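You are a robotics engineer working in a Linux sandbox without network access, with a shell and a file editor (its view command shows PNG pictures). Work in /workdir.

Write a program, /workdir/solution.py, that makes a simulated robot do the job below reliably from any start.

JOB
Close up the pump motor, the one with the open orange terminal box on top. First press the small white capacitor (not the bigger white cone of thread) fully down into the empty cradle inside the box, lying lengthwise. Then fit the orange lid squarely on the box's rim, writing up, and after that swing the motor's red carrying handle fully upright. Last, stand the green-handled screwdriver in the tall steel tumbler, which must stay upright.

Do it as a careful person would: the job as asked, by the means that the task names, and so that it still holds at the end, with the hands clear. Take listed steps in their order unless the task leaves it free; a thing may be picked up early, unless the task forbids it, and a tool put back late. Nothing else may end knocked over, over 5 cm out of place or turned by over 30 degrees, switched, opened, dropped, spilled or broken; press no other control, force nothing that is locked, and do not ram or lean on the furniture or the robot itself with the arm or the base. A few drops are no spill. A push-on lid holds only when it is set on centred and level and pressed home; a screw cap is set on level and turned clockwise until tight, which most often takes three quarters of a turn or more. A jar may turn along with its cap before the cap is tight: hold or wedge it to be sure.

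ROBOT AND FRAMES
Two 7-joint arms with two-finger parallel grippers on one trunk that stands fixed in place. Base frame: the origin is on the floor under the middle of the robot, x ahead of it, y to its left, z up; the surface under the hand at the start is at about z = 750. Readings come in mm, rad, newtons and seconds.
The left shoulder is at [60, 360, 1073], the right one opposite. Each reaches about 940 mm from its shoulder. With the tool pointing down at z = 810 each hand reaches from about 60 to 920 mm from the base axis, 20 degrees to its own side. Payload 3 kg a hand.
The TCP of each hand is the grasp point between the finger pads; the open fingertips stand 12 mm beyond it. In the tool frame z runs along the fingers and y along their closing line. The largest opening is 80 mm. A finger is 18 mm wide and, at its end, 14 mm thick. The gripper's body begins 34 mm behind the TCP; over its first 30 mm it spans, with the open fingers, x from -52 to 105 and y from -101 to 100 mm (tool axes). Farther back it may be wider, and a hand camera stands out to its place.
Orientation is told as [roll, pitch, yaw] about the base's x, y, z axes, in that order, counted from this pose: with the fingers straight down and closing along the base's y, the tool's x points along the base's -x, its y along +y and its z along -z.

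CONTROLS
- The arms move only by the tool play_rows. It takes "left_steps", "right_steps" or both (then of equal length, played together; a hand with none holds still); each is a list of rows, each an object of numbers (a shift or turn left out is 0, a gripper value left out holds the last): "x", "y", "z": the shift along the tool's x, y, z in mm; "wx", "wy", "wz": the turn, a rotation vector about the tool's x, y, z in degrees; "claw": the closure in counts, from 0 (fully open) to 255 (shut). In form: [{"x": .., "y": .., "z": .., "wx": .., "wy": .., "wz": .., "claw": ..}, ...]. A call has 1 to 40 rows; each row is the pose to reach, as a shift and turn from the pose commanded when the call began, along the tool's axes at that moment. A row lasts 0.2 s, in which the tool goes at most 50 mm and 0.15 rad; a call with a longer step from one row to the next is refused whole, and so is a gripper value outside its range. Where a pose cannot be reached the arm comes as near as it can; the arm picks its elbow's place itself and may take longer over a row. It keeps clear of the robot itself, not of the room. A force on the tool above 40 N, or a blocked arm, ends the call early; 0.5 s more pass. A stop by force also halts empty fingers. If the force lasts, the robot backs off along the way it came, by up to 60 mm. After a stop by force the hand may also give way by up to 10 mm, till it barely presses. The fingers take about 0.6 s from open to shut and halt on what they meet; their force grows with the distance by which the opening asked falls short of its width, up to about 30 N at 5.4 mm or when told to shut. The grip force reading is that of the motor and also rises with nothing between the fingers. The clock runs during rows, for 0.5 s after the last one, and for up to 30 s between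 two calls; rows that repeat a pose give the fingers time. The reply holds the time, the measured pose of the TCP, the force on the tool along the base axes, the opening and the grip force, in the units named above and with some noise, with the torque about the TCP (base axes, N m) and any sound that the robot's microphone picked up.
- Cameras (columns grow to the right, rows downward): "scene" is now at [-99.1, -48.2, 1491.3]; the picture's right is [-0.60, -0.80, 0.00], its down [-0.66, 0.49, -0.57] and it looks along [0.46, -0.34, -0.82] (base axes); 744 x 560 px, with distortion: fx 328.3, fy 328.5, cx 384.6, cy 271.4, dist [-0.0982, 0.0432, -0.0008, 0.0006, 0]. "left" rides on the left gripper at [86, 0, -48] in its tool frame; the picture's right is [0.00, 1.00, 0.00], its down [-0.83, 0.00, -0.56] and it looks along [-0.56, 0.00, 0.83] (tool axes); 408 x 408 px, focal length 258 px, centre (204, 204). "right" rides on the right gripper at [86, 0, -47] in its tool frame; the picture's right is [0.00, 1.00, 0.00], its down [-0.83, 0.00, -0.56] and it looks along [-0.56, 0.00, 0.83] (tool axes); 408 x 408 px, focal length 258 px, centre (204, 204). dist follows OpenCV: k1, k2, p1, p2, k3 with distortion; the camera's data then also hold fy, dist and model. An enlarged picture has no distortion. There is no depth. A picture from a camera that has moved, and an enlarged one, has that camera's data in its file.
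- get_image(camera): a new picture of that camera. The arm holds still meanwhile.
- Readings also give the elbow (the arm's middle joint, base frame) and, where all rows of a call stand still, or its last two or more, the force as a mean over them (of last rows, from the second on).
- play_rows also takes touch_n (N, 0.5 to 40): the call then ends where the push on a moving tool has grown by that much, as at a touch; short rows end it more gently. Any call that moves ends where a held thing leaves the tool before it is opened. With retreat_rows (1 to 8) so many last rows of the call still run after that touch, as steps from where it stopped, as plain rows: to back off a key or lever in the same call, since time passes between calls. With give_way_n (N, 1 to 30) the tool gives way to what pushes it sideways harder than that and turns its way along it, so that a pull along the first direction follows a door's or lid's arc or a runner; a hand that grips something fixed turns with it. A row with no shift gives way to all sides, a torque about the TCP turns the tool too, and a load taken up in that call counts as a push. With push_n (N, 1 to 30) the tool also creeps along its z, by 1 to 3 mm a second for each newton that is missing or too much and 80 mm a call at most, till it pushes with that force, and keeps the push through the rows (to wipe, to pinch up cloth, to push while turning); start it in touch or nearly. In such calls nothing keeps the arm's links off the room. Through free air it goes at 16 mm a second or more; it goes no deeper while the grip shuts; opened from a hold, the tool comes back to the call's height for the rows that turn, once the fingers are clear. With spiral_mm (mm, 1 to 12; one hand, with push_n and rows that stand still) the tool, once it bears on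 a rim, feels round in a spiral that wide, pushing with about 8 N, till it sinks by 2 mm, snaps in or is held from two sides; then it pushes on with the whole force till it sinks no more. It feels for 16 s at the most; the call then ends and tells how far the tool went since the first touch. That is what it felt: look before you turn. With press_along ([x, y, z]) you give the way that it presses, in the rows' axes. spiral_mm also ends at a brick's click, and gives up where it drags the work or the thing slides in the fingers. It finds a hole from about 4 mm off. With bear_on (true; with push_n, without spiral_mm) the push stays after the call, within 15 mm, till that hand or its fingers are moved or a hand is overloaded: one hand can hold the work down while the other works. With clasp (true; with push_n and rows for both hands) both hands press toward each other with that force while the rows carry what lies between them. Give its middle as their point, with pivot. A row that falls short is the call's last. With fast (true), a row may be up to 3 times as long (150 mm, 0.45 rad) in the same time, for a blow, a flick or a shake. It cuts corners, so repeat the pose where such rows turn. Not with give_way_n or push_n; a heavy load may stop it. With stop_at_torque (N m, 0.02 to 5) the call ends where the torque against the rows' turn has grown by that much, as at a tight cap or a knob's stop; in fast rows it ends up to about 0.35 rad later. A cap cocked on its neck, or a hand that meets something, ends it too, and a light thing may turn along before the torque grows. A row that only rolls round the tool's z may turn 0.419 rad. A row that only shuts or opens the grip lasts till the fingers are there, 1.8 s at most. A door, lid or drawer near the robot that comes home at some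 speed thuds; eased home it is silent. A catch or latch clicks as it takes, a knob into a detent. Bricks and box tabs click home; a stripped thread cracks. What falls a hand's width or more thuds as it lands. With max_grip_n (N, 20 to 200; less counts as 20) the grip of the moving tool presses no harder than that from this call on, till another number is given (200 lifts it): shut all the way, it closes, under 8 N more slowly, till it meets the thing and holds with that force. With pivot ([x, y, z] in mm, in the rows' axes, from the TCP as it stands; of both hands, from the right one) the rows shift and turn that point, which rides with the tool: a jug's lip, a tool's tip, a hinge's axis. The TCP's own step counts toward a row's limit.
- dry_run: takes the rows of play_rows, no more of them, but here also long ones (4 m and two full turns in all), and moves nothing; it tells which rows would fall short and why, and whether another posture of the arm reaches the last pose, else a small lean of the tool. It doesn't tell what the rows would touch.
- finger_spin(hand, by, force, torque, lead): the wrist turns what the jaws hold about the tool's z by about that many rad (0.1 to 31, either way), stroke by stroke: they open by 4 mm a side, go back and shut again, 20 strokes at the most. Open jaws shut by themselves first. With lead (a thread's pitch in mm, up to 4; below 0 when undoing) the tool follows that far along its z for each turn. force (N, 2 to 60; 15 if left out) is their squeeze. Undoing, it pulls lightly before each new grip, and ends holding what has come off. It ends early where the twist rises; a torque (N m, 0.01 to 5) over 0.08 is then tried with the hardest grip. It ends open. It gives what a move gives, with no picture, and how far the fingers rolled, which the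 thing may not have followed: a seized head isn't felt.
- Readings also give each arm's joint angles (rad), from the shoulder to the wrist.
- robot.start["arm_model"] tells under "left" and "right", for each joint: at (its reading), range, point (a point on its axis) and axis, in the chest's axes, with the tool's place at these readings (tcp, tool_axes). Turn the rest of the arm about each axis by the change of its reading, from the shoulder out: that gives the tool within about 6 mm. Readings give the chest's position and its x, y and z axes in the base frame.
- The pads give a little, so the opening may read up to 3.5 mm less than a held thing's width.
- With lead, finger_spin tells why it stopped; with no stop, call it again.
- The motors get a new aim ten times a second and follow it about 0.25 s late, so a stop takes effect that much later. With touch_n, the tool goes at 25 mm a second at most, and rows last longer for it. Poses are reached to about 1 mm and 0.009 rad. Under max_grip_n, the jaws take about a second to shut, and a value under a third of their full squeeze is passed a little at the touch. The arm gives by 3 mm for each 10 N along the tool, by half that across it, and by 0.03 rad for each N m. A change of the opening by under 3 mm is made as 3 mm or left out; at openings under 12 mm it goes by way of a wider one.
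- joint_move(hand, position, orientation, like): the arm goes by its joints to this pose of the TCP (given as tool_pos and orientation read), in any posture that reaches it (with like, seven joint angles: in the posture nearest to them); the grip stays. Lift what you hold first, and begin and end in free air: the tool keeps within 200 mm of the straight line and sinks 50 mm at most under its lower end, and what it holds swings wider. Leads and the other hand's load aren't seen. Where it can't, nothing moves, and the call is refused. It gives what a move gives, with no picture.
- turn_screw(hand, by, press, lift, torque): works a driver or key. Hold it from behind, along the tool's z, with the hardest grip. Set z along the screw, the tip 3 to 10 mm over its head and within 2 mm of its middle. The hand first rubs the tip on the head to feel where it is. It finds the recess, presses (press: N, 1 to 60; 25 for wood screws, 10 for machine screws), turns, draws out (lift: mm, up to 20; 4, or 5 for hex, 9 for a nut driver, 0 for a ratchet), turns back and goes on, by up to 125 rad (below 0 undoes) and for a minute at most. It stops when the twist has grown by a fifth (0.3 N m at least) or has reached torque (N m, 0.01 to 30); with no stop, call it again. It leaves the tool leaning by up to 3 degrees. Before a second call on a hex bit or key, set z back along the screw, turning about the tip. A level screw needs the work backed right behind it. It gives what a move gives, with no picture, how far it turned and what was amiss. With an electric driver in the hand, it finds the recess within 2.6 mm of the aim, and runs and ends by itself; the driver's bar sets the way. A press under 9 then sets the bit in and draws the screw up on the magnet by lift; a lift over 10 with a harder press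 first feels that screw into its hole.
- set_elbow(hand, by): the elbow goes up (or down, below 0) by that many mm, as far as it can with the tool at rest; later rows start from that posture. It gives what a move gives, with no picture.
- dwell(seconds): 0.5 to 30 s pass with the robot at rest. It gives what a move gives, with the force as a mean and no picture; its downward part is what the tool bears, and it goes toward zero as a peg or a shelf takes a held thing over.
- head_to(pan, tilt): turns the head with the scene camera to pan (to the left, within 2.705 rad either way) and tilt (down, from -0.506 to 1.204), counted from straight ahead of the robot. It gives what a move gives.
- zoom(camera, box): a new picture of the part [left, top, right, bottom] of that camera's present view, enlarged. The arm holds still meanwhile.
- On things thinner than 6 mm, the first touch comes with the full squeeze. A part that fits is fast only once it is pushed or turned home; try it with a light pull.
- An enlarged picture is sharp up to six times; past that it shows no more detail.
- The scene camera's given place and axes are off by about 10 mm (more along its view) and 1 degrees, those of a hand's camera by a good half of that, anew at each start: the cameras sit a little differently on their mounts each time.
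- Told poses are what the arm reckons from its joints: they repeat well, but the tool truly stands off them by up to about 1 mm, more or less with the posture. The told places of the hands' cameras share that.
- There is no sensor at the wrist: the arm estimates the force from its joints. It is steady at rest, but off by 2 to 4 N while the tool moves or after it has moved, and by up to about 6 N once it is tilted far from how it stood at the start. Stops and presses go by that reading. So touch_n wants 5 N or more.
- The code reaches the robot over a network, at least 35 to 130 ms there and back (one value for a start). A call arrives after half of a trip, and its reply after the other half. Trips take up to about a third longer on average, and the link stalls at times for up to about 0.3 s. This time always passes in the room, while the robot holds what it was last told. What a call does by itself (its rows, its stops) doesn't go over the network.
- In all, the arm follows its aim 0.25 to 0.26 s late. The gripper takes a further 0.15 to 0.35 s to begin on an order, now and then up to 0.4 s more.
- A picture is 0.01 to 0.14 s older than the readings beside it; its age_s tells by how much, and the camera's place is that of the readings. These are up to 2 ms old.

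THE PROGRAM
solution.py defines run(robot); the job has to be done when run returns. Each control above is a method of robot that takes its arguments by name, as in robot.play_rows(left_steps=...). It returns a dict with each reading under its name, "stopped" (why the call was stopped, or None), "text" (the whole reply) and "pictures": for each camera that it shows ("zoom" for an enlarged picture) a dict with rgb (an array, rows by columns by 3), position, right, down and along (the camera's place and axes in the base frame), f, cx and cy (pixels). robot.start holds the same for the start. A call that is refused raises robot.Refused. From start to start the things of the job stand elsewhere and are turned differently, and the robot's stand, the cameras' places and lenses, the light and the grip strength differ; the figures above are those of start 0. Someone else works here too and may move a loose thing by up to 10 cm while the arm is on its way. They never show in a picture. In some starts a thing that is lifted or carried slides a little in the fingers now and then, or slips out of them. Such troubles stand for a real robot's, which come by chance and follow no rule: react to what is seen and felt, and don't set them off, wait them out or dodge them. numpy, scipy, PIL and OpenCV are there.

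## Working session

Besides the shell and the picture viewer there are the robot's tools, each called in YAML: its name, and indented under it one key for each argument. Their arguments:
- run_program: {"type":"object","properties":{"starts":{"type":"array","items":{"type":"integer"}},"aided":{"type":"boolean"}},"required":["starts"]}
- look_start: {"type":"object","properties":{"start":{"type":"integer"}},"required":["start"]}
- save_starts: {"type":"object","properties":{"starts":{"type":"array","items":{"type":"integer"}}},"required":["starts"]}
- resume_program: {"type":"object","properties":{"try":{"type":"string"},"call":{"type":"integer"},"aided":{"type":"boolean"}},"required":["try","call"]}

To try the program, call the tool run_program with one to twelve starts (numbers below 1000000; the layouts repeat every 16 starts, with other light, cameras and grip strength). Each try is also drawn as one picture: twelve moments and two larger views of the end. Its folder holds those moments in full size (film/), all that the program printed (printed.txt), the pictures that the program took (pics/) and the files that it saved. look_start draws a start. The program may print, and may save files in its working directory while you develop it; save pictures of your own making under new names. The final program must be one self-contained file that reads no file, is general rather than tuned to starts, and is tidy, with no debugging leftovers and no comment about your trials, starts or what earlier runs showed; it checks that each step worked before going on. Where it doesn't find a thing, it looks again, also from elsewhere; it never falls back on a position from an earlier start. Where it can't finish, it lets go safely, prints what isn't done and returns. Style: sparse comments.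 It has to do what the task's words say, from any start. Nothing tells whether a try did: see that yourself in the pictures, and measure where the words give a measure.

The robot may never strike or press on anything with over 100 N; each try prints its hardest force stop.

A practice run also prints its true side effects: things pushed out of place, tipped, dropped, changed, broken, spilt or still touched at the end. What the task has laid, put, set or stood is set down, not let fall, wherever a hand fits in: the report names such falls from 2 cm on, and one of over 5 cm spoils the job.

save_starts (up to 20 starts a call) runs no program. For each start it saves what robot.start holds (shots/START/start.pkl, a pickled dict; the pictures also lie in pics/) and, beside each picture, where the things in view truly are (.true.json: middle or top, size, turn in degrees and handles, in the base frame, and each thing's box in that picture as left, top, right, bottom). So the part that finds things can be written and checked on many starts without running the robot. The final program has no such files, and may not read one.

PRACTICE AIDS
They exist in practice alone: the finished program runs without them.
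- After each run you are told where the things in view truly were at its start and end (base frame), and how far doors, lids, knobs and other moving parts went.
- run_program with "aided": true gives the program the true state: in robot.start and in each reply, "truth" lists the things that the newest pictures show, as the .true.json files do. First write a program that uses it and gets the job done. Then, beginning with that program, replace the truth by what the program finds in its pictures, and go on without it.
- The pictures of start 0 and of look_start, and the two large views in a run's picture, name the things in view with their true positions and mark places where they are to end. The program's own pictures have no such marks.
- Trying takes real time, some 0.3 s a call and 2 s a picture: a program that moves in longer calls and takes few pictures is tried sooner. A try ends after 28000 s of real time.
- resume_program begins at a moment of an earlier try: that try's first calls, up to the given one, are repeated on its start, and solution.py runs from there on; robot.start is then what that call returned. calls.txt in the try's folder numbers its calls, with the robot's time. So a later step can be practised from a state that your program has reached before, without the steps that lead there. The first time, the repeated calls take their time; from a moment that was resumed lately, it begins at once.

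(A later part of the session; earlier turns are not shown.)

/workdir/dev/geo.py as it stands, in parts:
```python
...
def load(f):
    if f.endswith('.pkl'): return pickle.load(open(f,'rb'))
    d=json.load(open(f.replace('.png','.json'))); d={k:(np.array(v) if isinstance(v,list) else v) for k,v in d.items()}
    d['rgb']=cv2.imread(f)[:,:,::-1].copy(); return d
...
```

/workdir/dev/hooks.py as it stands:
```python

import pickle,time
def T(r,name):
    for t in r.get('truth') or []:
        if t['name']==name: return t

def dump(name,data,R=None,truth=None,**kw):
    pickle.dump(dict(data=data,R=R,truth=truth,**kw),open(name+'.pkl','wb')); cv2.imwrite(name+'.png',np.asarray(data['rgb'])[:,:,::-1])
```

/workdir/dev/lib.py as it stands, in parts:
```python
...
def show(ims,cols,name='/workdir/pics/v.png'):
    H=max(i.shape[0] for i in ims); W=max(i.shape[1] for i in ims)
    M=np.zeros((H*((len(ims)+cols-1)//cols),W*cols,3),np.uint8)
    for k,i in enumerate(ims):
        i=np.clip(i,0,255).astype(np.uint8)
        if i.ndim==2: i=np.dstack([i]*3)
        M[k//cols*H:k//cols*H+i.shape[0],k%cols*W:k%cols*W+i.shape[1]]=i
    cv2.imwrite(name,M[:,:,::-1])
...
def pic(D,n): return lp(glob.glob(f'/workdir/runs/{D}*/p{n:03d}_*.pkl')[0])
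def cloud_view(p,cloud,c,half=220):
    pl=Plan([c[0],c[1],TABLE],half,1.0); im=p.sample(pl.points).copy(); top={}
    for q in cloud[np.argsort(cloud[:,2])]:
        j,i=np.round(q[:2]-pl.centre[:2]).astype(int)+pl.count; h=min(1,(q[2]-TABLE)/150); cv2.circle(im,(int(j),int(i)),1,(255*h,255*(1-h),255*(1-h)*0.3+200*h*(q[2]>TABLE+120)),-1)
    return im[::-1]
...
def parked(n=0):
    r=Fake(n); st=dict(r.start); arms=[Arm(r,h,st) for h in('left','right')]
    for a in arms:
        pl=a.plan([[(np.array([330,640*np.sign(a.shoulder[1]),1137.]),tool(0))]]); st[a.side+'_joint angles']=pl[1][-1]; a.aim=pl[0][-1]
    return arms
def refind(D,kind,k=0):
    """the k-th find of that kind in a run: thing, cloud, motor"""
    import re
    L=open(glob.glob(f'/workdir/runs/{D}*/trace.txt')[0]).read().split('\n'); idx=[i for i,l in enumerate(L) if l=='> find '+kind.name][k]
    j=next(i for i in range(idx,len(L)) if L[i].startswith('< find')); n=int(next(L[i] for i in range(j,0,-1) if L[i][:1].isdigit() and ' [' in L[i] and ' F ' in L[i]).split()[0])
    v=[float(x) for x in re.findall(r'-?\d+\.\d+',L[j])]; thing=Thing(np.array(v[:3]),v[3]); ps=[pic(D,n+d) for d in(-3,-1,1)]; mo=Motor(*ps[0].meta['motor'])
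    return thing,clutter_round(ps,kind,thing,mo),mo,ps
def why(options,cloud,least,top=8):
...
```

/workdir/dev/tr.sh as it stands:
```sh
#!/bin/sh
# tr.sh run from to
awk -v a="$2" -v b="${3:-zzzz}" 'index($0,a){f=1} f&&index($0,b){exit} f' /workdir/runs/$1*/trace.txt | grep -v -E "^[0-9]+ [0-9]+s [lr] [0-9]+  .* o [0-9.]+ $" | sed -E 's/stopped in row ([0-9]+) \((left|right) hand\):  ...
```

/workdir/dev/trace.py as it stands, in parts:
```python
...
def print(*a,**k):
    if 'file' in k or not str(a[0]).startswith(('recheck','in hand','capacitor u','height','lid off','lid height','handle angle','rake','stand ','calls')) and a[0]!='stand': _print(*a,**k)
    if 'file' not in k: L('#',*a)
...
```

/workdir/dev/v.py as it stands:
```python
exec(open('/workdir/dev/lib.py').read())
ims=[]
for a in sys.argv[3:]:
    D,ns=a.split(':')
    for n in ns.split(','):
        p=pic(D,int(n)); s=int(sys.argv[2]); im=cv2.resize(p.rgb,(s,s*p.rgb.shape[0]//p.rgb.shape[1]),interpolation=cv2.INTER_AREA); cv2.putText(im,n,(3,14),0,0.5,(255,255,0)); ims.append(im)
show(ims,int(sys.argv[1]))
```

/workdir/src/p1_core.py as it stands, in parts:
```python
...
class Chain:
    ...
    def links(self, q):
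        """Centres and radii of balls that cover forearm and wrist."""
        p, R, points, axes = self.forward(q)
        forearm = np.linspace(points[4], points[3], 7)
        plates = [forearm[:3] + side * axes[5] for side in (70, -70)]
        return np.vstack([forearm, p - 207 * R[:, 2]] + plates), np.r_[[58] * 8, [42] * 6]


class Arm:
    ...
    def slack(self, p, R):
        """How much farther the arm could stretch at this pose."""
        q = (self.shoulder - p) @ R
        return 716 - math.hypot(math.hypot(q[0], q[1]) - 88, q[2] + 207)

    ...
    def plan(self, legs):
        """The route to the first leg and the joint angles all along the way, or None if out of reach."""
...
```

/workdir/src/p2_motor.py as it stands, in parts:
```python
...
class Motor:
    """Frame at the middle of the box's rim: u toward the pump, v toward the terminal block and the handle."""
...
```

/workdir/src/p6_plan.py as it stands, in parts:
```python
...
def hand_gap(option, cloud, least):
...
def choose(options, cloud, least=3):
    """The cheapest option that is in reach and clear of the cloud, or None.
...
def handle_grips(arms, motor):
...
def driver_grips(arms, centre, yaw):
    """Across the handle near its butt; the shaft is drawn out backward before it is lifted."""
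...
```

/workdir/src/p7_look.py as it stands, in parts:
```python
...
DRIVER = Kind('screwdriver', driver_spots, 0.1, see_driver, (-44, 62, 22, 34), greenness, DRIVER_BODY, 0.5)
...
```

View /workdir/pics/v.png

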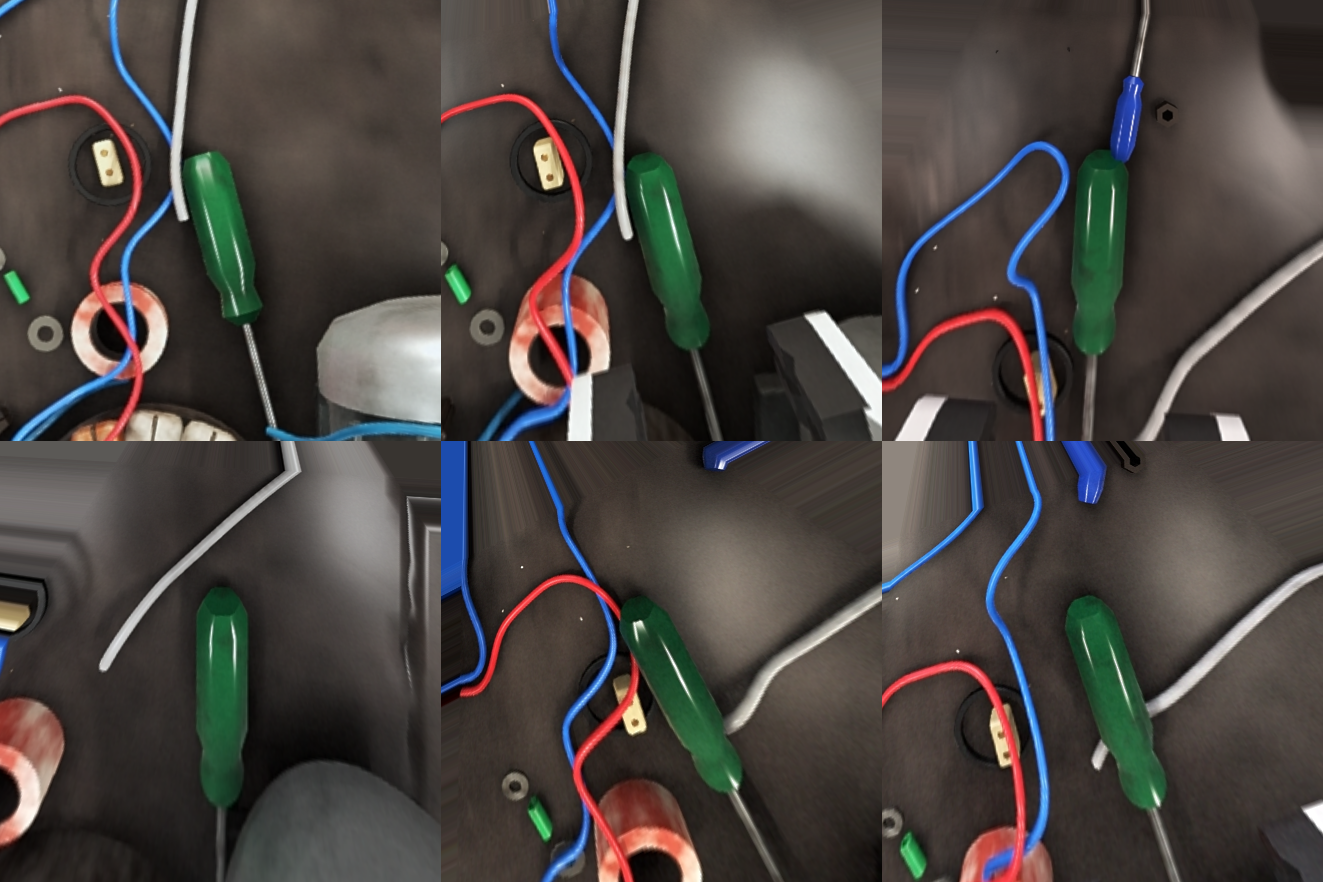

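```bash
cd /workdir; python - <<'E'
import json,glob
for n in range(16):
    d={}
    for f in glob.glob(f'/workdir/shots/{n}/pics/*.true.json'):
        j=json.load(open(f))
        for t in (j if isinstance(j,list) else j.get('things',j)): d.setdefault(t['name'],t)
    g=lambda k:(lambda t:(t.get('centre') or t.get('top'))[:2]+[t.get('yaw')] if t else None)(d.get(k))
    print(n,'box',g('terminal box rim'),'sd',g('green screwdriver'),'tum',g('steel tumbler'),'cap',g('new capacitor'),'lid',g('terminal box lid'))
E
for d in runs/01[679]_*; do echo $d $(( ${d##*start} % 16 )) rakes $(grep -c "> rake_driver" $d/trace.txt) twists $(grep -c "> twist_lid" $d/trace.txt); done; dev/tr.sh 019_start43 "> ready_driver" "> take_cap" | cut -c1-170; cat runs/019_start43/printed.txt
```

```text
0 box [429.0, -179.0, -79.0] sd [750.0, -239.0, -90.0] tum [383.0, -504.0, 90.0] cap [585.0, -54.0, -105.0] lid [385.0, -5.0, -94.0]
1 box [529.0, 121.0, -79.0] sd [850.0, 61.0, -90.0] tum [486.0, -243.0, 105.0] cap [616.0, 421.0, -144.0] lid [510.0, 307.0, -33.0]
2 box [529.0, 21.0, -79.0] sd [850.0, -39.0, -90.0] tum [511.0, -286.0, -90.0] cap [700.0, 168.0, -90.0] lid [496.0, 191.0, -4.0]
3 box [479.0, -129.0, -79.0] sd [800.0, -189.0, -90.0] tum [461.0, -436.0, -90.0] cap [568.0, 174.0, 21.0] lid [482.0, 22.0, 3.0]
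4 box [429.0, -179.0, -79.0] sd [750.0, -239.0, -90.0] tum [411.0, -486.0, -90.0] cap [600.0, -32.0, -90.0] lid [428.0, 7.0, -91.0]
5 box [529.0, 121.0, -79.0] sd [850.0, 61.0, -90.0] tum [511.0, -186.0, -90.0] cap [700.0, 268.0, -90.0] lid [510.0, 295.0, 141.0]
6 box [529.0, 121.0, -79.0] sd [850.0, 61.0, -90.0] tum [511.0, -186.0, -90.0] cap [700.0, 268.0, -90.0] lid [537.0, 296.0, 49.0]
7 box [479.0, -179.0, -79.0] sd [800.0, -239.0, -90.0] tum [439.0, -560.0, -169.0] cap [608.0, -53.0, 87.0] lid [484.0, 4.0, -173.0]
8 box [529.0, -79.0, -79.0] sd [850.0, -139.0, -90.0] tum [486.0, -416.0, -84.0] cap [700.0, 68.0, -90.0] lid [502.0, 69.0, -176.0]
9 box [529.0, 121.0, -79.0] sd [850.0, 61.0, -90.0] tum [511.0, -186.0, -90.0] cap [700.0, 268.0, -90.0] lid [512.0, 309.0, -83.0]
10 box [479.0, -129.0, -79.0] sd [800.0, -189.0, -90.0] tum [461.0, -436.0, -90.0] cap [650.0, 18.0, -90.0] lid [485.0, 49.0, -92.0]
11 box [579.0, -129.0, -79.0] sd [900.0, -189.0, -90.0] tum [535.0, -405.0, 10.0] cap [750.0, 18.0, -90.0] lid [545.0, 28.0, 14.0]
12 box [479.0, -129.0, -79.0] sd [800.0, -189.0, -90.0] tum [431.0, -395.0, 176.0] cap [650.0, 18.0, -90.0] lid [500.0, 65.0, -90.0]
13 box [429.0, -179.0, -79.0] sd [750.0, -239.0, -90.0] tum [411.0, -485.0, -90.0] cap [481.0, 64.0, 1.0] lid [438.0, -16.0, 170.0]
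14 box [529.0, 21.0, -79.0] sd [850.0, -39.0, -90.0] tum [511.0, -286.0, -90.0] cap [700.0, 168.0, -90.0] lid [547.0, 198.0, 111.0]
15 box [479.0, -129.0, -79.0] sd [800.0, -189.0, -90.0] tum [461.0, -436.0, -90.0] cap [650.0, 18.0, -90.0] lid [467.0, 34.0, 94.0]
runs/016_start1 1 rakes 0 twists 0
runs/016_start11 11 rakes 2 twists 1
runs/016_start2 2 rakes 3 twists 1
runs/016_start3 3 rakes 0 twists 0
runs/016_start7 7 rakes 0 twists 0
runs/016_start8 8 rakes 1 twists 1
runs/017_start19 3 rakes 0 twists 1
runs/017_start20 4 rakes 0 twists 0
runs/017_start21 5 rakes 0 twists 0
runs/017_start22 6 rakes 0 twists 3
runs/017_start25 9 rakes 0 twists 0
runs/017_start26 10 rakes 0 twists 0
runs/017_start28 12 rakes 0 twists 0
runs/017_start29 13 rakes 0 twists 1
runs/017_start30 14 rakes 1 twists 0
runs/017_start31 15 rakes 0 twists 0
runs/019_start32 0 rakes 0 twists 0
runs/019_start33 1 rakes 0 twists 0
runs/019_start34 2 rakes 2 twists 1
runs/019_start38 6 rakes 0 twists 0
runs/019_start39 7 rakes 0 twists 0
runs/019_start40 8 rakes 2 twists 1
runs/019_start43 11 rakes 14 twists 1
runs/019_start44 12 rakes 0 twists 0
runs/019_start45 13 rakes 0 twists 1
runs/019_start46 14 rakes 1 twists 0
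> ready_driver
> find screwdriver
< find ([899.8,-135.8,760.5],270.2,3982) cpu 3.1
choose None cpu 0.0
> rake_driver
choose right cost 11.9 gap 14 links 37 slack 5 yaw 91 [ 0.15  0.17 -0.97] [857.2,-135,778] cpu 2.5
# recheck 0.78 [0.5 0.4 0. ] -0.7
39 82s r 8 {'touch_n': 6} [858,-134.7,778.1] F [-2.3,-1.9,2.9] o 79.9 STOP8 
# rake [ 857.7033468  -134.65236602  777.95841155] [ 858.  -134.7  778.1] True
40 83s r 3 {'push_n': 6} [858.6,-134.5,778] F [-3.3,-2,5.1] o 79.9 
41 84s r 1  [857.9,-134.6,778.4] F [0.4,-1.6,4.7] o 71.0  sd [896,-188,761,-90,1]
42 86s r 1  [856.4,-134.7,779.3] F [0.5,-2.2,5.1] o 62.4  sd [891,-189,761,-89,2]
43 87s r 1  [856,-134.7,779.7] F [1.2,-2.8,5.5] o 53.5  sd [887,-189,760,-89,0]
44 88s r 1  [855,-134.8,781] F [0.9,-2.5,5.2] o 43.7  sd [883,-189,761,-88,7]
45 90s r 1  [853.6,-134.3,781.2] F [-0.7,-4.1,4.6] o 34.8  sd [879,-188,760,-88,1]
46 91s r 1  [853.3,-134.5,782.3] F [0.6,-3.2,4.8] o 25.9  sd [877,-188,761,-86,9]
47 92s r 1  [853.2,-134.5,781.5] F [-0.4,-2.9,3.8] o 31.9  sd [879,-188,760,-86,0]
> find screwdriver
< find ([874.7,-135.5,760.5],273.9,3662) cpu 0.7
choose None cpu 0.0
> rake_driver
choose right cost 7.1 gap 13 links 39 slack 9 yaw -70 [ 0.12  0.14 -0.98] [847.5,-147.3,773.3] cpu 5.7
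# recheck 0.92 [ 0.8 -0.6  0. ] -0.3
60 123s r 7 {'touch_n': 6} [848.6,-148,787] F [-0.1,-0.4,2.3] o 79.9 STOP5 
# rake [ 848.29936794 -147.87076945  773.32452446] [ 848.6 -148.   787. ] False
> find screwdriver
< find ([875.2,-135.3,760.5],274.2,4025) cpu 0.6
choose None cpu 0.0
> rake_driver
choose right cost 6.9 gap 15 links 45 slack 8 yaw 91 [ 0.1   0.17 -0.98] [844.5,-133.8,776.1] cpu 2.6
# recheck 0.73 [0.1 0.  0. ] -0.3
80 161s r 6 {'touch_n': 6} [844.1,-133.4,775.8] F [-0.2,0.1,0.2] o 79.9 
# rake [ 844.61821955 -133.74726918  776.12608818] [ 844.1 -133.4  775.8] False
81 162s r 1  [844,-133.7,776.4] F [1.5,0.6,0] o 70.8  sd [875,-188,760,-85,0]
82 164s r 1  [842.7,-134.6,776.6] F [-0.1,-0.8,1.1] o 61.9  sd [872,-188,760,-82,0]
83 165s r 1  [841.7,-134.7,777.8] F [0.1,-2.3,0.3] o 52.8  sd [869,-188,760,-80,0]
84 166s r 1  [841.7,-134.7,777.9] F [-0.2,-2.5,0.6] o 43.9  sd [866,-188,760,-78,0]
85 167s r 1  [840.7,-135.7,778.3] F [-0.8,-1.8,0.6] o 35.0  sd [862,-189,760,-76,0]
86 168s r 1  [839.4,-135.5,778.1] F [-0.6,-1.9,1.4] o 26.2  sd [858,-189,760,-74,0]
> find screwdriver
< find ([843.5,-137.9,760.5],285.3,2542) cpu 0.7
choose None cpu 0.5
> rake_driver
choose right cost 0.7 gap 13 links 46 slack 7 yaw 100 [ 0.  0. -1.] [820.9,-146.5,767] cpu 1.5
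# recheck 0.78 [0.6 0.  0. ] 0.1
99 190s r 7 {'touch_n': 6} [822.1,-146.8,766.7] F [-1.6,-0.1,0.2] o 79.9 
# rake [ 821.55926705 -146.50798365  767.        ] [ 822.1 -146.8  766.7] False
101 192s r 1  [820,-147.7,767.1] F [-1.6,-0.5,-0.2] o 61.9  sd [853,-190,760,-70,0]
102 193s r 1  [820.2,-148.9,767.3] F [-1.8,-0.2,-0.1] o 53.0  sd [850,-191,760,-68,0]
103 194s r 1  [819.3,-148.8,767.3] F [-1.6,-0.5,-0.5] o 44.2  sd [847,-192,760,-66,0]
104 195s r 1  [818.2,-150,767.1] F [-1.6,0,0] o 35.3  sd [843,-193,760,-63,0]
105 196s r 1  [817.6,-149.9,768.1] F [-0.4,1.7,3.2] o 29.8  sd [841,-193,761,-62,3]
106 198s r 1  [817,-150,767.1] F [-1.7,1.6,0.7] o 33.4  sd [841,-193,760,-62,0]
107 200s r 6  [817.3,-150.4,796.6] F [-1.3,-1.5,-0.6] o 32.6  sd [845,-192,760,-64,0]
> find screwdriver
< find ([821.2,-144.9,760.5],295.1,1926) cpu 0.5
choose None cpu 1.2
> rake_driver
choose right cost 0.5 gap 27 links 50 slack 29 yaw 110 [ 0.  0. -1.] [800.5,-157.3,767] cpu 1.3
# recheck 0.60 [0.9 0.5 0. ] -0.0
118 216s r 6 {'touch_n': 6} [801.7,-157.2,767.7] F [-2.5,-0.8,5.5] o 79.9 
# rake [ 801.41374009 -156.76613573  767.        ] [ 801.7 -157.2  767.7] False
120 218s r 1  [800.7,-158.4,767.4] F [-0.8,-1.7,5] o 61.9  sd [840,-194,760,-60,0]
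121 219s r 1  [799.6,-159,767.5] F [-0.2,-1.6,4.7] o 52.8  sd [838,-196,760,-56,0]
122 220s r 1  [799.2,-159.2,767.1] F [-0.9,-1.5,3.2] o 43.9  sd [834,-197,760,-54,0]
123 221s r 1  [797.8,-160.5,767] F [-1,-2.7,3] o 34.8  sd [830,-199,760,-51,0]
# ready_driver: no room to grip the screwdriver
> withdraw
128 230s r 9 {'touch_n': 15} [797.6,-161.4,840.3] F [0.6,0,0.7] o 41.8 
> ready_driver
> find screwdriver
< find ([795.8,-158.8,760.5],309.1,1938) cpu 0.5
choose None cpu 0.5
> rake_driver
choose right cost 0.5 gap 15 links 48 slack 36 yaw 130 [ 0.  0. -1.] [796,-166.8,767] cpu 1.2
# recheck 0.55 [1.4 0.7 0. ] -1.2
139 244s r 7 {'touch_n': 6} [797,-166.6,778.3] F [-0.8,-1.3,0.7] o 38.6 STOP5 
# rake [ 797.33769098 -166.10060182  767.        ] [ 797.  -166.6  778.3] False
142 247s r 2  [787.5,-174.8,778.5] F [-1.2,-0.6,3.3] o 32.9  sd [825,-204,760,-47,0]
143 248s r 2  [783.7,-177,778.4] F [-1.8,-1,2.6] o 30.0  sd [822,-206,760,-43,0]
144 249s r 2  [781,-179.3,778.4] F [-2.4,-0.5,2.6] o 29.8  sd [821,-208,760,-41,0]
145 251s r 2  [777.8,-181.7,778.2] F [-0.8,-0.7,3.6] o 25.9  sd [818,-210,760,-37,0]
> find screwdriver
< find ([775.4,-179,760.5],323,1989) cpu 0.6
choose None cpu 0.6
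> rake_driver
choose right cost 2.8 gap 10 links 74 slack 40 yaw -60 [-0.17  0.3  -0.94] [770.2,-176.2,769.4] cpu 2.2
# recheck 0.67 [0.9 0.4 0. ] -0.1
159 274s r 6 {'touch_n': 6} [771,-175.8,769.3] F [-2.5,-1,1.3] o 39.8 
# rake [ 771.11572392 -175.83852887  769.35449274] [ 771.  -175.8  769.3] False
160 275s r 2  [769.3,-179.2,769.5] F [-2.7,-0.7,0.8] o 37.0  sd [818,-212,760,-35,0]
161 276s r 2  [766.7,-182.8,770.2] F [-2.5,-0.1,0.8] o 37.0  sd [817,-214,760,-32,0]
162 278s r 2  [765.6,-184.6,773.3] F [-0.8,1.4,0.1] o 29.3 STOP2 the held thing left the tool; sd [813,-218,761,-36,4]
163 280s r 3  [763.2,-191.1,773.4] F [-3.1,-1.4,1.4] o 30.7 STOP3 the held thing left the tool; sd [805,-227,760,-40,0]
164 280s r 2  [760.6,-193.5,772.4] F [-2.1,1.7,4.4] o 28.6  sd [803,-229,760,-40,0]
167 286s r 6  [758.4,-198.9,799.7] F [-1.4,-2.5,-0.3] o 32.4  sd [805,-229,760,-34,0]
> find screwdriver
< find ([761.5,-199.1,760.5],326,3120) cpu 0.8
choose None cpu 0.5
> rake_driver
choose right cost 4.9 gap 14 links 88 slack 42 yaw 161 [-0.29  0.21 -0.93] [744.6,-193.8,773.2] cpu 1.4
# recheck 0.69 [-0.4 -0.2  0. ] 0.1
179 308s r 7 {'touch_n': 6} [744.1,-194.7,783.9] F [-0.3,-0.9,3.5] o 40.3 STOP4 
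# rake [ 744.18981777 -194.04376199  773.18528806] [ 744.1 -194.7  783.9] False
> find screwdriver
< find ([761.4,-199.9,760.5],326.6,1961) cpu 0.6
choose None cpu 0.4
> rake_driver
choose right cost 4.9 gap 14 links 88 slack 42 yaw 161 [-0.29  0.21 -0.93] [744.1,-194.8,773.2] cpu 1.9
# recheck 0.68 [-0.1  0.4  0. ] 0.0
198 332s r 6 {'touch_n': 6} [743.2,-193.8,780.4] F [-3.7,0.4,1.3] o 39.4 STOP6 
# rake [ 743.97477034 -194.42339109  773.18528806] [ 743.2 -193.8  780.4] False
200 334s r 2  [738.8,-201.4,780.6] F [-2.4,-0.6,2.6] o 35.3  sd [807,-226,760,-29,0]
201 335s r 2  [735.9,-204.3,780.7] F [-1.6,-0.4,0.8] o 32.4  sd [811,-219,760,-18,0]
202 336s r 2  [733.7,-207.3,781.3] F [-2.4,-0.9,1.8] o 32.4  sd [812,-214,760,-11,0]
203 338s r 2  [731,-210.7,781.4] F [-2.7,-1.4,1.2] o 28.3  sd [812,-197,760,6,0]
204 338s r 2  [728,-213,781.9] F [-2.6,1.9,2.3] o 25.7  sd [806,-186,761,18,3]
205 339s r 1  [728.2,-214.4,781] F [-1.3,-0.4,1.7] o 31.7  sd [808,-186,760,17,0]
> find screwdriver
< find ([757,-201.5,760.5],16.3,2087) cpu 0.7
choose None cpu 0.5
> rake_driver
choose right cost 3.5 gap 11 links 71 slack 28 yaw 9 [-0.33 -0.11 -0.94] [736.7,-203.4,768.3] cpu 2.6
# recheck 0.68 [1.1 0.4 0. ] 0.4
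218 361s r 6 {'touch_n': 6} [737.9,-203.3,779.3] F [-2.9,0.5,3.7] o 39.6 STOP4 
# rake [ 737.78698181 -202.97542093  768.28810128] [ 737.9 -203.3  779.3] False
221 365s r 2  [733.9,-191.6,779.5] F [-0.7,-0.2,2.9] o 32.6  sd [808,-188,760,10,0]
222 367s r 2  [732.6,-187.4,779.7] F [-1,-0.5,3.7] o 29.8  sd [809,-190,760,3,0]
223 368s r 2  [732,-183.3,779.7] F [-0.8,-2,5] o 29.8  sd [809,-190,760,-1,0]
224 368s r 2  [730.5,-179.3,779.6] F [0.3,-1.2,1.5] o 25.9  sd [808,-192,760,-7,0]
# ready_driver: no room to grip the screwdriver
> withdraw
228 375s r 10 {'touch_n': 15} [745,-174.3,852] F [-1.5,0.6,1.3] o 41.8 
ready_driver: no room to grip the screwdriver
ready_driver: no room to grip the screwdriver
stand_driver: something is in the way of the hand
stand_driver: something is in the way of the hand
stand_driver: something is in the way of the hand
stand_driver: something is in the way of the hand
stand_driver: something is in the way of the hand
stand_driver: something is in the way of the hand
Not done: the screwdriver
```

```bash
cd /workdir; cat > dev/t.py <<'E'
exec(open('/workdir/dev/lib.py').read())
arms=parked(11); ims=[]
for k in (0,3,4,5,6):
    thing,cl,mo,ps=refind('019_start43',DRIVER,k); print('---',k,thing)
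    closed=Motor(mo.centre,mo.yaw); closed.lid_on,closed.handle=True,0
    cloud=np.vstack([cl,mo.cloud(),closed.cloud()])
    if k: why(driver_grips(arms,*thing),cloud,3,4)
    print('open motor',(lambda o:o and (o['cost'],o['legs'][0][1][0]))(choose(driver_grips(arms,*thing),np.vstack([cl,mo.cloud()]))))
    ims.append(cloud_view(ps[0],cl,thing.centre))
ims.append(pic('019_start43',21).rgb if 0 else ims[0]*0)
show(ims,3)
E
python dev/t.py
```

```text
--- 0 Thing(centre=array([ 899.8, -135.8,  760.5]), yaw=270.2)
open motor None
--- 3 Thing(centre=array([ 843.5, -137.9,  760.5]), yaw=285.3)
{'slack': 124} 36 36
r c3.0 gap12 slack7 yaw-75 [ 0.18 -0.13 -0.98] [ 839. -125.  769.] (1037, 93) {}
r c3.7 gap12 slack9 yaw-75 [ 0.13  0.04 -0.99] [ 839. -125.  767.] (1032, 88) {}
r c4.6 gap15 slack8 yaw-75 [ 0.18 -0.13 -0.98] [ 841. -132.  769.] (1036, 92) {}
r c5.6 gap12 slack4 yaw-76 [ 0.21 -0.26 -0.94] [ 839. -125.  769.] (1041, 92) {}
open motor (2.628589308795159, array([ 838.73, -124.69,  768.56]))
--- 4 Thing(centre=array([ 821.2, -144.9,  760.5]), yaw=295.1)
{'slack': 80} 80 61
r c3.4 gap9 slack5 yaw-65 [ 0.  0. -1.] [ 815. -132.  763.] (1043, 99) {}
r c3.4 gap8 slack11 yaw-65 [ 0.07 -0.16 -0.98] [ 815. -132.  764.] (1046, 101) {}
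r c4.8 gap10 slack4 yaw-65 [ 0.  0. -1.] [ 819. -139.  763.] (1042, 98) {}
r c4.9 gap9 slack10 yaw-65 [ 0.07 -0.16 -0.98] [ 819. -139.  764.] (1045, 100) {}
open motor (0.8582106936835511, array([ 815.26, -132.22,  763.  ]))
--- 5 Thing(centre=array([ 795.8, -158.8,  760.5]), yaw=309.1)
{'slack': 80} 80 4
r c19.9 gap5 slack26 yaw-51 [ 0.  0. -1.] [ 792. -154.  763.] (1042, 98) {}
r c21.8 gap4 slack39 yaw-51 [ 0.05  0.04 -1.  ] [ 792. -154.  765.] (1042, 88) {}
r c23.8 gap4 slack52 yaw-51 [ 0.11  0.09 -0.99] [ 791. -155.  767.] (1038, 79) {}
r c29.0 gap3 slack64 yaw-51 [ 0.16  0.13 -0.98] [ 791. -155.  769.] (1033, 70) {}
open motor (11.583333333333334, array([ 792.02, -154.14,  763.  ]))
--- 6 Thing(centre=array([ 775.4, -179. ,  760.5]), yaw=323.0)
{'slack': 80} 80 1
r c21.6 gap5 slack87 yaw143 [ 0.27 -0.21 -0.94] [ 771. -175.  765.] (1034, 66) {}
r c126.5 gap3 slack97 yaw142 [ 0.31 -0.15 -0.94] [ 770. -176.  767.] (1030, 62) {}
r c138.1 gap-2 slack92 yaw143 [ 0.27 -0.21 -0.94] [ 764. -171.  765.] (1036, 67) {}
r c141.3 gap-3 slack101 yaw142 [ 0.31 -0.15 -0.94] [ 764. -171.  767.] (1032, 63) {}
open motor None
```

View /workdir/pics/v.png

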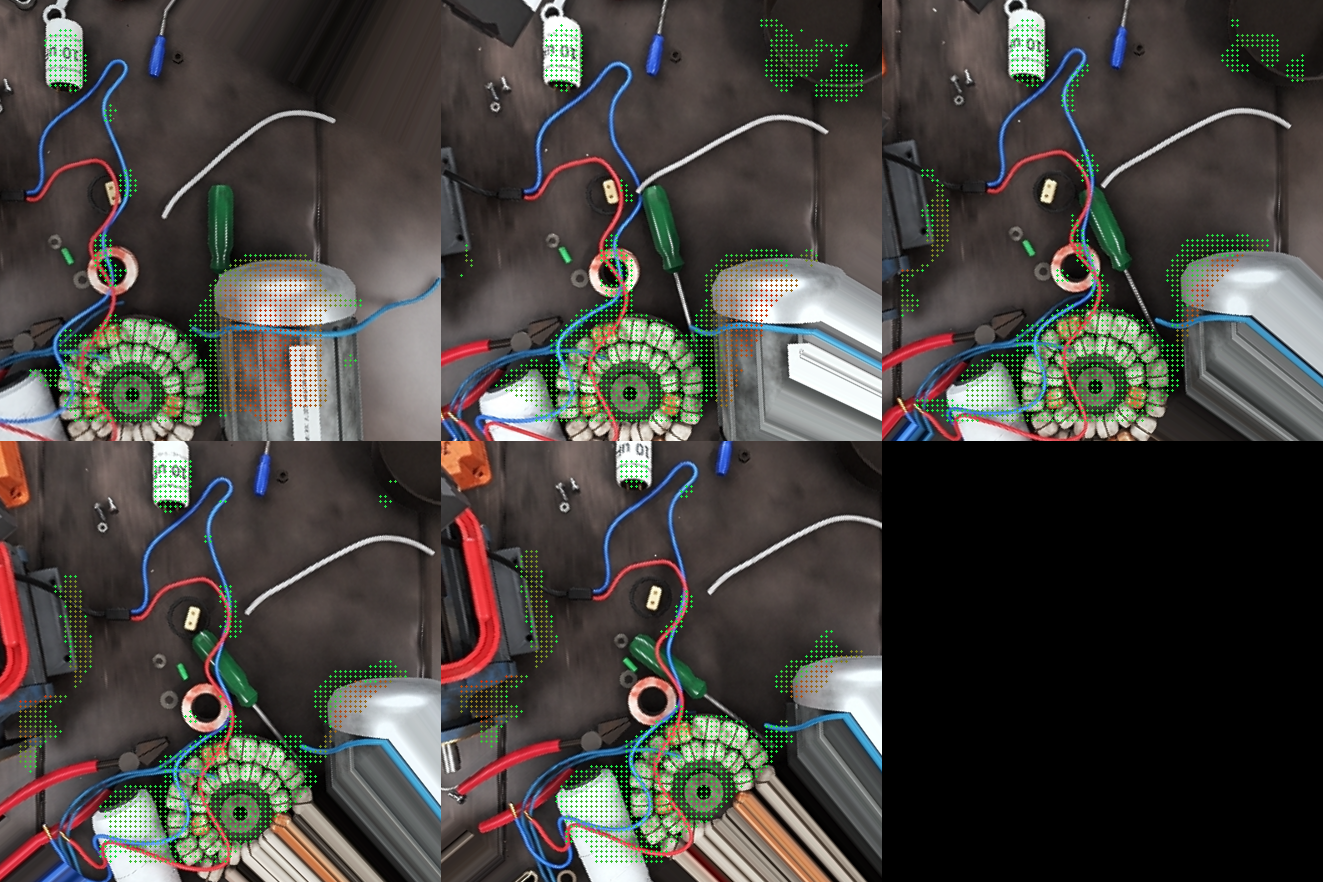

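```bash
cd /workdir; cat > dev/t.py <<'E'
exec(open('/workdir/dev/lib.py').read())
arms=parked(11)
for D,k in (('019_start43',3),('019_start43',4),('019_start40',1),('019_start40',2),('019_start34',1),('019_start46',1),('019_start33',0),('019_start44',0),('019_start39',0),('019_start32',0)):
    thing,cl,mo,ps=refind(D,DRIVER,k); print('---',D,k,thing)
    closed=Motor(mo.centre,mo.yaw); closed.lid_on,closed.handle=True,0
    cloud=np.vstack([cl,mo.cloud()]); tree=cKDTree(closed.cloud()); n=0
    for o in sorted(driver_grips(arms,*thing),key=lambda o:o['cost']):
        if hand_gap(o,cloud,3)<3: continue
        pl=o['arm'].plan(o['legs'])
        if not pl: continue
        best=(99,)
        for i,q in enumerate(pl[1]):
            b,r=o['arm'].chain.links(q); d,ix=tree.query(b); j=np.argmin(d-r)
            if d[j]-r[j]<best[0]: best=(round(d[j]-r[j]),i,len(pl[1]),j,b[j].round(),tree.data[ix[j]].round(),q.round(2))
        print(o['arm'].side[0],round(o['cost'],1),o['legs'][0][1][1][:,2].round(2),best); n+=1
        if n>3: break
E
python dev/t.py
```

```text
--- 019_start43 3 Thing(centre=array([ 843.5, -137.9,  760.5]), yaw=285.3)
r 2.6 [ 0.18 -0.13 -0.98] (-22, 16, 21, np.int64(2), array([ 607., -181., 1002.]), array([ 597., -186.,  968.]), array([ 0.27,  1.29,  0.11,  0.81, -0.35,  0.94,  1.81]))
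r 3.4 [ 0.13  0.04 -0.99] (-21, 16, 21, np.int64(2), array([ 610., -198., 1002.]), array([ 598., -193.,  968.]), array([ 0.25,  1.27,  0.09,  0.84, -0.11,  0.89,  1.64]))
r 4.6 [ 0.18 -0.13 -0.98] (-22, 16, 21, np.int64(2), array([ 608., -186., 1002.]), array([ 597., -186.,  968.]), array([ 0.27,  1.29,  0.1 ,  0.81, -0.35,  0.94,  1.8 ]))
r 5.2 [ 0.21 -0.26 -0.94] (-36, 16, 21, np.int64(10), array([ 568., -110.,  974.]), array([ 567., -107.,  968.]), array([ 0.29,  1.33,  0.14,  0.73, -0.54,  1.02,  1.92]))
--- 019_start43 4 Thing(centre=array([ 821.2, -144.9,  760.5]), yaw=295.1)
r 0.0 [ 0.07 -0.16 -0.98] (-14, 16, 21, np.int64(2), array([ 605., -182., 1011.]), array([ 597., -186.,  968.]), array([ 0.26,  1.25,  0.13,  0.87, -0.34,  1.03,  1.61]))
r 0.6 [ 0.14 -0.13 -0.98] (-10, 16, 21, np.int64(2), array([ 597., -189., 1017.]), array([ 597., -186.,  968.]), array([ 0.25,  1.17,  0.12,  1.02, -0.35,  0.89,  1.65]))
r 0.7 [ 0.13 -0.28 -0.95] (-21, 16, 21, np.int64(10), array([ 562., -114.,  988.]), array([ 568., -114.,  968.]), array([ 0.28,  1.25,  0.15,  0.87, -0.53,  1.05,  1.73]))
r 0.9 [ 0.  0. -1.] (-14, 16, 21, np.int64(2), array([ 613., -199., 1009.]), array([ 598., -193.,  968.]), array([ 0.24,  1.27,  0.11,  0.82, -0.12,  1.06,  1.46]))
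--- 019_start40 1 Thing(centre=array([823. , -87.6, 760.5]), yaw=273.9)
r 3.4 [ 0.14  0.01 -0.99] (0, 16, 21, np.int64(10), array([568., -98., 999.]), array([ 540., -102.,  968.]), array([ 0.29,  1.28,  0.15,  0.83, -0.22,  0.91,  1.96]))
r 5.4 [ 0.14  0.01 -0.99] (2, 16, 21, np.int64(10), array([ 569., -104., 1001.]), array([ 541., -109.,  968.]), array([ 0.28,  1.26,  0.14,  0.86, -0.22,  0.89,  1.95]))
r 5.8 [ 0.22 -0.16 -0.96] (-15, 16, 21, np.int64(10), array([553., -63., 986.]), array([533., -68., 968.]), array([ 0.54,  1.28, -0.28,  0.87,  0.03,  0.89,  1.98]))
r 6.6 [ 0.21  0.01 -0.98] (-4, 16, 21, np.int64(10), array([ 558.,  -99., 1001.]), array([ 540., -102.,  968.]), array([ 0.32,  1.2 ,  0.08,  0.99, -0.2 ,  0.76,  1.97]))
--- 019_start40 2 Thing(centre=array([799.1, -88.5, 760.5]), yaw=284.3)
r 0.6 [ 0.11 -0.15 -0.98] (-6, 16, 21, np.int64(10), array([ 550.,  -88., 1001.]), array([537., -89., 968.]), array([ 0.3 ,  1.22,  0.19,  0.92, -0.43,  1.  ,  1.93]))
r 0.9 [ 0.  0. -1.] (10, 16, 21, np.int64(10), array([ 571.,  -95., 1009.]), array([ 540., -102.,  968.]), array([ 0.29,  1.28,  0.17,  0.82, -0.18,  1.06,  1.75]))
r 1.3 [ 0.14 -0.28 -0.95] (-20, 16, 21, np.int64(10), array([542., -68., 988.]), array([533., -68., 968.]), array([ 0.4 ,  1.26,  0.06,  0.85, -0.44,  1.07,  1.97]))
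r 1.5 [ 0.07  0.02 -1.  ] (9, 16, 21, np.int64(10), array([ 560., -101., 1014.]), array([ 540., -102.,  968.]), array([ 0.28,  1.19,  0.16,  0.99, -0.2 ,  0.9 ,  1.77]))
--- 019_start34 1 Thing(centre=array([824.4,   9.1, 760.5]), yaw=286.2)
l 3.1 [ 0.16 -0.31 -0.94] (11, 17, 22, np.int64(3), array([ 529.,  140., 1013.]), array([524.,  87., 968.]), array([ 0.67,  1.49, -0.86,  0.6 ,  1.08,  1.11,  1.98]))
l 3.2 [ 0.21 -0.26 -0.94] (-2, 16, 22, np.int64(2), array([571., 110., 989.]), array([524.,  87., 968.]), array([ 0.71,  1.36, -0.63,  0.89,  1.02,  0.83, -1.33]))
l 3.3 [ 0.14 -0.48 -0.87] (25, 16, 22, np.int64(3), array([ 529.,  160., 1007.]), array([524.,  87., 968.]), array([ 0.57,  1.33, -0.43,  0.85,  1.11,  0.88,  1.68]))
l 4.0 [ 0.2  -0.46 -0.86] (16, 16, 22, np.int64(2), array([578., 133., 988.]), array([524.,  87., 968.]), array([ 0.6 ,  1.29, -0.42,  0.94,  1.12,  0.78,  1.62]))
--- 019_start46 1 Thing(centre=array([824.1,   7. , 760.5]), yaw=285.5)
l 3.2 [ 0.21 -0.26 -0.94] (-2, 16, 22, np.int64(2), array([571., 109., 988.]), array([524.,  87., 970.]), array([ 0.72,  1.37, -0.65,  0.88,  1.04,  0.84, -1.34]))
l 3.3 [ 0.13 -0.48 -0.87] (24, 16, 22, np.int64(3), array([ 529.,  160., 1006.]), array([524.,  87., 970.]), array([ 0.57,  1.34, -0.43,  0.84,  1.1 ,  0.89,  1.68]))
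l 4.0 [ 0.19 -0.47 -0.86] (16, 16, 22, np.int64(2), array([579., 133., 988.]), array([524.,  87., 970.]), array([ 0.6 ,  1.3 , -0.42,  0.93,  1.12,  0.79,  1.61]))
l 5.1 [ 0.22 -0.29 -0.93] (5, 16, 22, np.int64(2), array([573., 119., 991.]), array([524.,  87., 970.]), array([ 0.61,  1.29, -0.39,  0.93,  0.81,  0.74,  1.82]))
--- 019_start33 0 Thing(centre=array([850.5, 114.8, 760.5]), yaw=270.3)
l 5.1 [ 0.13 -0.34 -0.93] (2, 16, 22, np.int64(3), array([ 551.,  215., 1015.]), array([524., 188., 969.]), array([ 0.48,  1.35, -0.54,  0.83,  1.01,  0.97,  1.38]))
l 5.9 [ 0.12 -0.5  -0.86] (10, 16, 22, np.int64(3), array([ 554.,  230., 1011.]), array([524., 188., 969.]), array([ 0.46,  1.36, -0.56,  0.83,  1.25,  1.03,  1.23]))
l 6.6 [ 0.21  0.   -0.98] (-11, 16, 22, np.int64(3), array([ 538.,  180., 1014.]), array([525., 181., 969.]), array([ 0.58,  1.35, -0.59,  0.85,  0.63,  0.88, -1.46]))
l 6.8 [ 0.06 -0.5  -0.86] (17, 17, 22, np.int64(3), array([ 560.,  228., 1020.]), array([524., 188., 969.]), array([ 0.46,  1.41, -0.65,  0.67,  1.11,  1.15,  1.43]))
--- 019_start44 0 Thing(centre=array([ 800. , -136.6,  760.5]), yaw=270.4)
r 0.0 [ 0.   -0.17 -0.98] (21, 16, 21, np.int64(3), array([ 542., -184., 1033.]), array([ 498., -191.,  968.]), array([ 0.37,  1.26, -0.05,  0.83, -0.12,  1.12,  1.98]))
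r 0.6 [ 0.07 -0.17 -0.98] (26, 16, 21, np.int64(3), array([ 531., -178., 1044.]), array([ 496., -185.,  968.]), array([ 0.44,  1.18, -0.15,  1.  , -0.05,  0.97,  1.98]))
r 1.3 [ 0.07 -0.31 -0.95] (14, 16, 21, np.int64(3), array([ 527., -151., 1030.]), array([ 491., -157.,  968.]), array([ 0.57,  1.28, -0.4 ,  0.87,  0.08,  1.09,  1.98]))
r 2.6 [ 0.14 -0.17 -0.98] (28, 16, 21, np.int64(3), array([ 520., -172., 1050.]), array([ 495., -178.,  968.]), array([ 0.5 ,  1.13, -0.24,  1.12,  0.01,  0.84,  1.98]))
--- 019_start39 0 Thing(centre=array([ 798.5, -186.2,  760.5]), yaw=270.5)
r 0.0 [ 0.   -0.17 -0.98] (40, 16, 21, np.int64(3), array([ 544., -223., 1050.]), array([ 497., -235.,  966.]), array([ 0.25,  1.15,  0.05,  1.03, -0.25,  1.02,  1.97]))
r 0.6 [ 0.07 -0.17 -0.98] (42, 16, 21, np.int64(3), array([ 533., -218., 1058.]), array([ 496., -229.,  966.]), array([ 0.32,  1.09, -0.05,  1.15, -0.18,  0.89,  1.98]))
r 0.7 [ 0.   -0.31 -0.95] (33, 16, 21, np.int64(3), array([ 540., -194., 1041.]), array([ 491., -201.,  966.]), array([ 0.4 ,  1.21, -0.17,  0.94, -0.16,  1.11,  1.98]))
r 1.3 [ 0.07 -0.31 -0.95] (34, 16, 21, np.int64(3), array([ 529., -186., 1049.]), array([ 489., -194.,  966.]), array([ 0.48,  1.15, -0.28,  1.08, -0.07,  0.97,  1.98]))
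--- 019_start32 0 Thing(centre=array([ 751.7, -187.8,  760.5]), yaw=269.8)
r 0.0 [-0.   -0.17 -0.98] (71, 16, 21, np.int64(3), array([ 511., -216., 1079.]), array([ 445., -229.,  969.]), array([ 0.35,  0.97, -0.07,  1.38, -0.14,  0.85,  1.98]))
r 0.6 [ 0.07 -0.17 -0.98] (69, 16, 21, np.int64(3), array([ 499., -210., 1082.]), array([ 444., -223.,  969.]), array([ 0.42,  0.94, -0.15,  1.46, -0.09,  0.74,  1.98]))
r 0.7 [-0.   -0.31 -0.95] (65, 16, 21, np.int64(3), array([ 505., -182., 1071.]), array([ 439., -195.,  969.]), array([ 0.53,  1.03, -0.29,  1.31, -0.06,  0.94,  1.98]))
r 0.8 [ 0.  0. -1.] (72, 16, 21, np.int64(3), array([ 515., -255., 1080.]), array([ 448., -243.,  969.]), array([ 0.14,  0.95,  0.15,  1.44, -0.18,  0.77,  1.93]))
```

```bash
cd /workdir; cat > dev/t.py <<'E'
exec(open('/workdir/dev/lib.py').read())
arms=parked(11)
for L,c in (('L0',(429,-179)),('L1',(529,121)),('L2',(529,21)),('L3',(479,-129)),('L7',(479,-179)),('L8',(529,-79)),('L11',(579,-129))):
    mo=Motor([*c,902],-79.2); mo.lid_on=True
    for a in arms:
        o=choose(handle_grips([a],mo),mo.cloud(False),6)
        print(L,a.side,o and ({k:o[k] for k in('side','pitch','tilt','u','cost')},round(a.slack(*o['legs'][0][1])),round(a.slack(*o['legs'][0][0]))))
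E
python dev/t.py; python dev/v.py 2 660 019_start43:3,4 019_start40:3,4 2>&1 | tail -1; ls runs/019_start43/p00* runs/019_start43/p02*
```

```text
L0 left ({'side': 0, 'pitch': -15, 'tilt': 58, 'u': 31, 'cost': 1.85}, 24, 6)
L0 right ({'side': 0, 'pitch': 0, 'tilt': 66, 'u': 31, 'cost': 1.4}, 82, 34)
L1 left ({'side': 0, 'pitch': -15, 'tilt': 58, 'u': 31, 'cost': 1.85}, 51, 16)
L1 right None
L2 left ({'side': 0, 'pitch': -30, 'tilt': 66, 'u': 26, 'cost': 3.9}, 58, 32)
L2 right ({'side': 180, 'pitch': -30, 'tilt': 48, 'u': 31, 'cost': 2.9}, 30, 0)
L3 left ({'side': 0, 'pitch': -30, 'tilt': 66, 'u': 26, 'cost': 3.9}, 50, 35)
L3 right ({'side': 0, 'pitch': 0, 'tilt': 52, 'u': 26, 'cost': 0.0}, 65, 22)
L7 left ({'side': 0, 'pitch': -30, 'tilt': 66, 'u': 26, 'cost': 3.9}, 25, 13)
L7 right ({'side': 0, 'pitch': 0, 'tilt': 58, 'u': 26, 'cost': 0.6}, 60, 14)
L8 left ({'side': 0, 'pitch': -30, 'tilt': 66, 'u': 26, 'cost': 3.9}, 26, 7)
L8 right ({'side': 0, 'pitch': 30, 'tilt': 52, 'u': 26, 'cost': 2.5}, 45, 10)
L11 left ({'side': 0, 'pitch': -30, 'tilt': 52, 'u': -28, 'cost': 7.5}, 18, 4)
L11 right ({'side': 0, 'pitch': 55, 'tilt': 52, 'u': 31, 'cost': 4.583333333333333}, 52, 23)
IndexError: list index out of range
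runs/019_start43/p004_scene_views.pkl
runs/019_start43/p005_scene_views.pkl
runs/019_start43/p006_scene_views.pkl
runs/019_start43/p007_scene_views.pkl
runs/019_start43/p009_survey.pkl
runs/019_start43/p021_box_views.pkl
runs/019_start43/p023_box_views.pkl
runs/019_start43/p025_scene_views.pkl
runs/019_start43/p026_scene_views.pkl
runs/019_start43/p027_scene_views.pkl
runs/019_start43/p029_find.pkl
```

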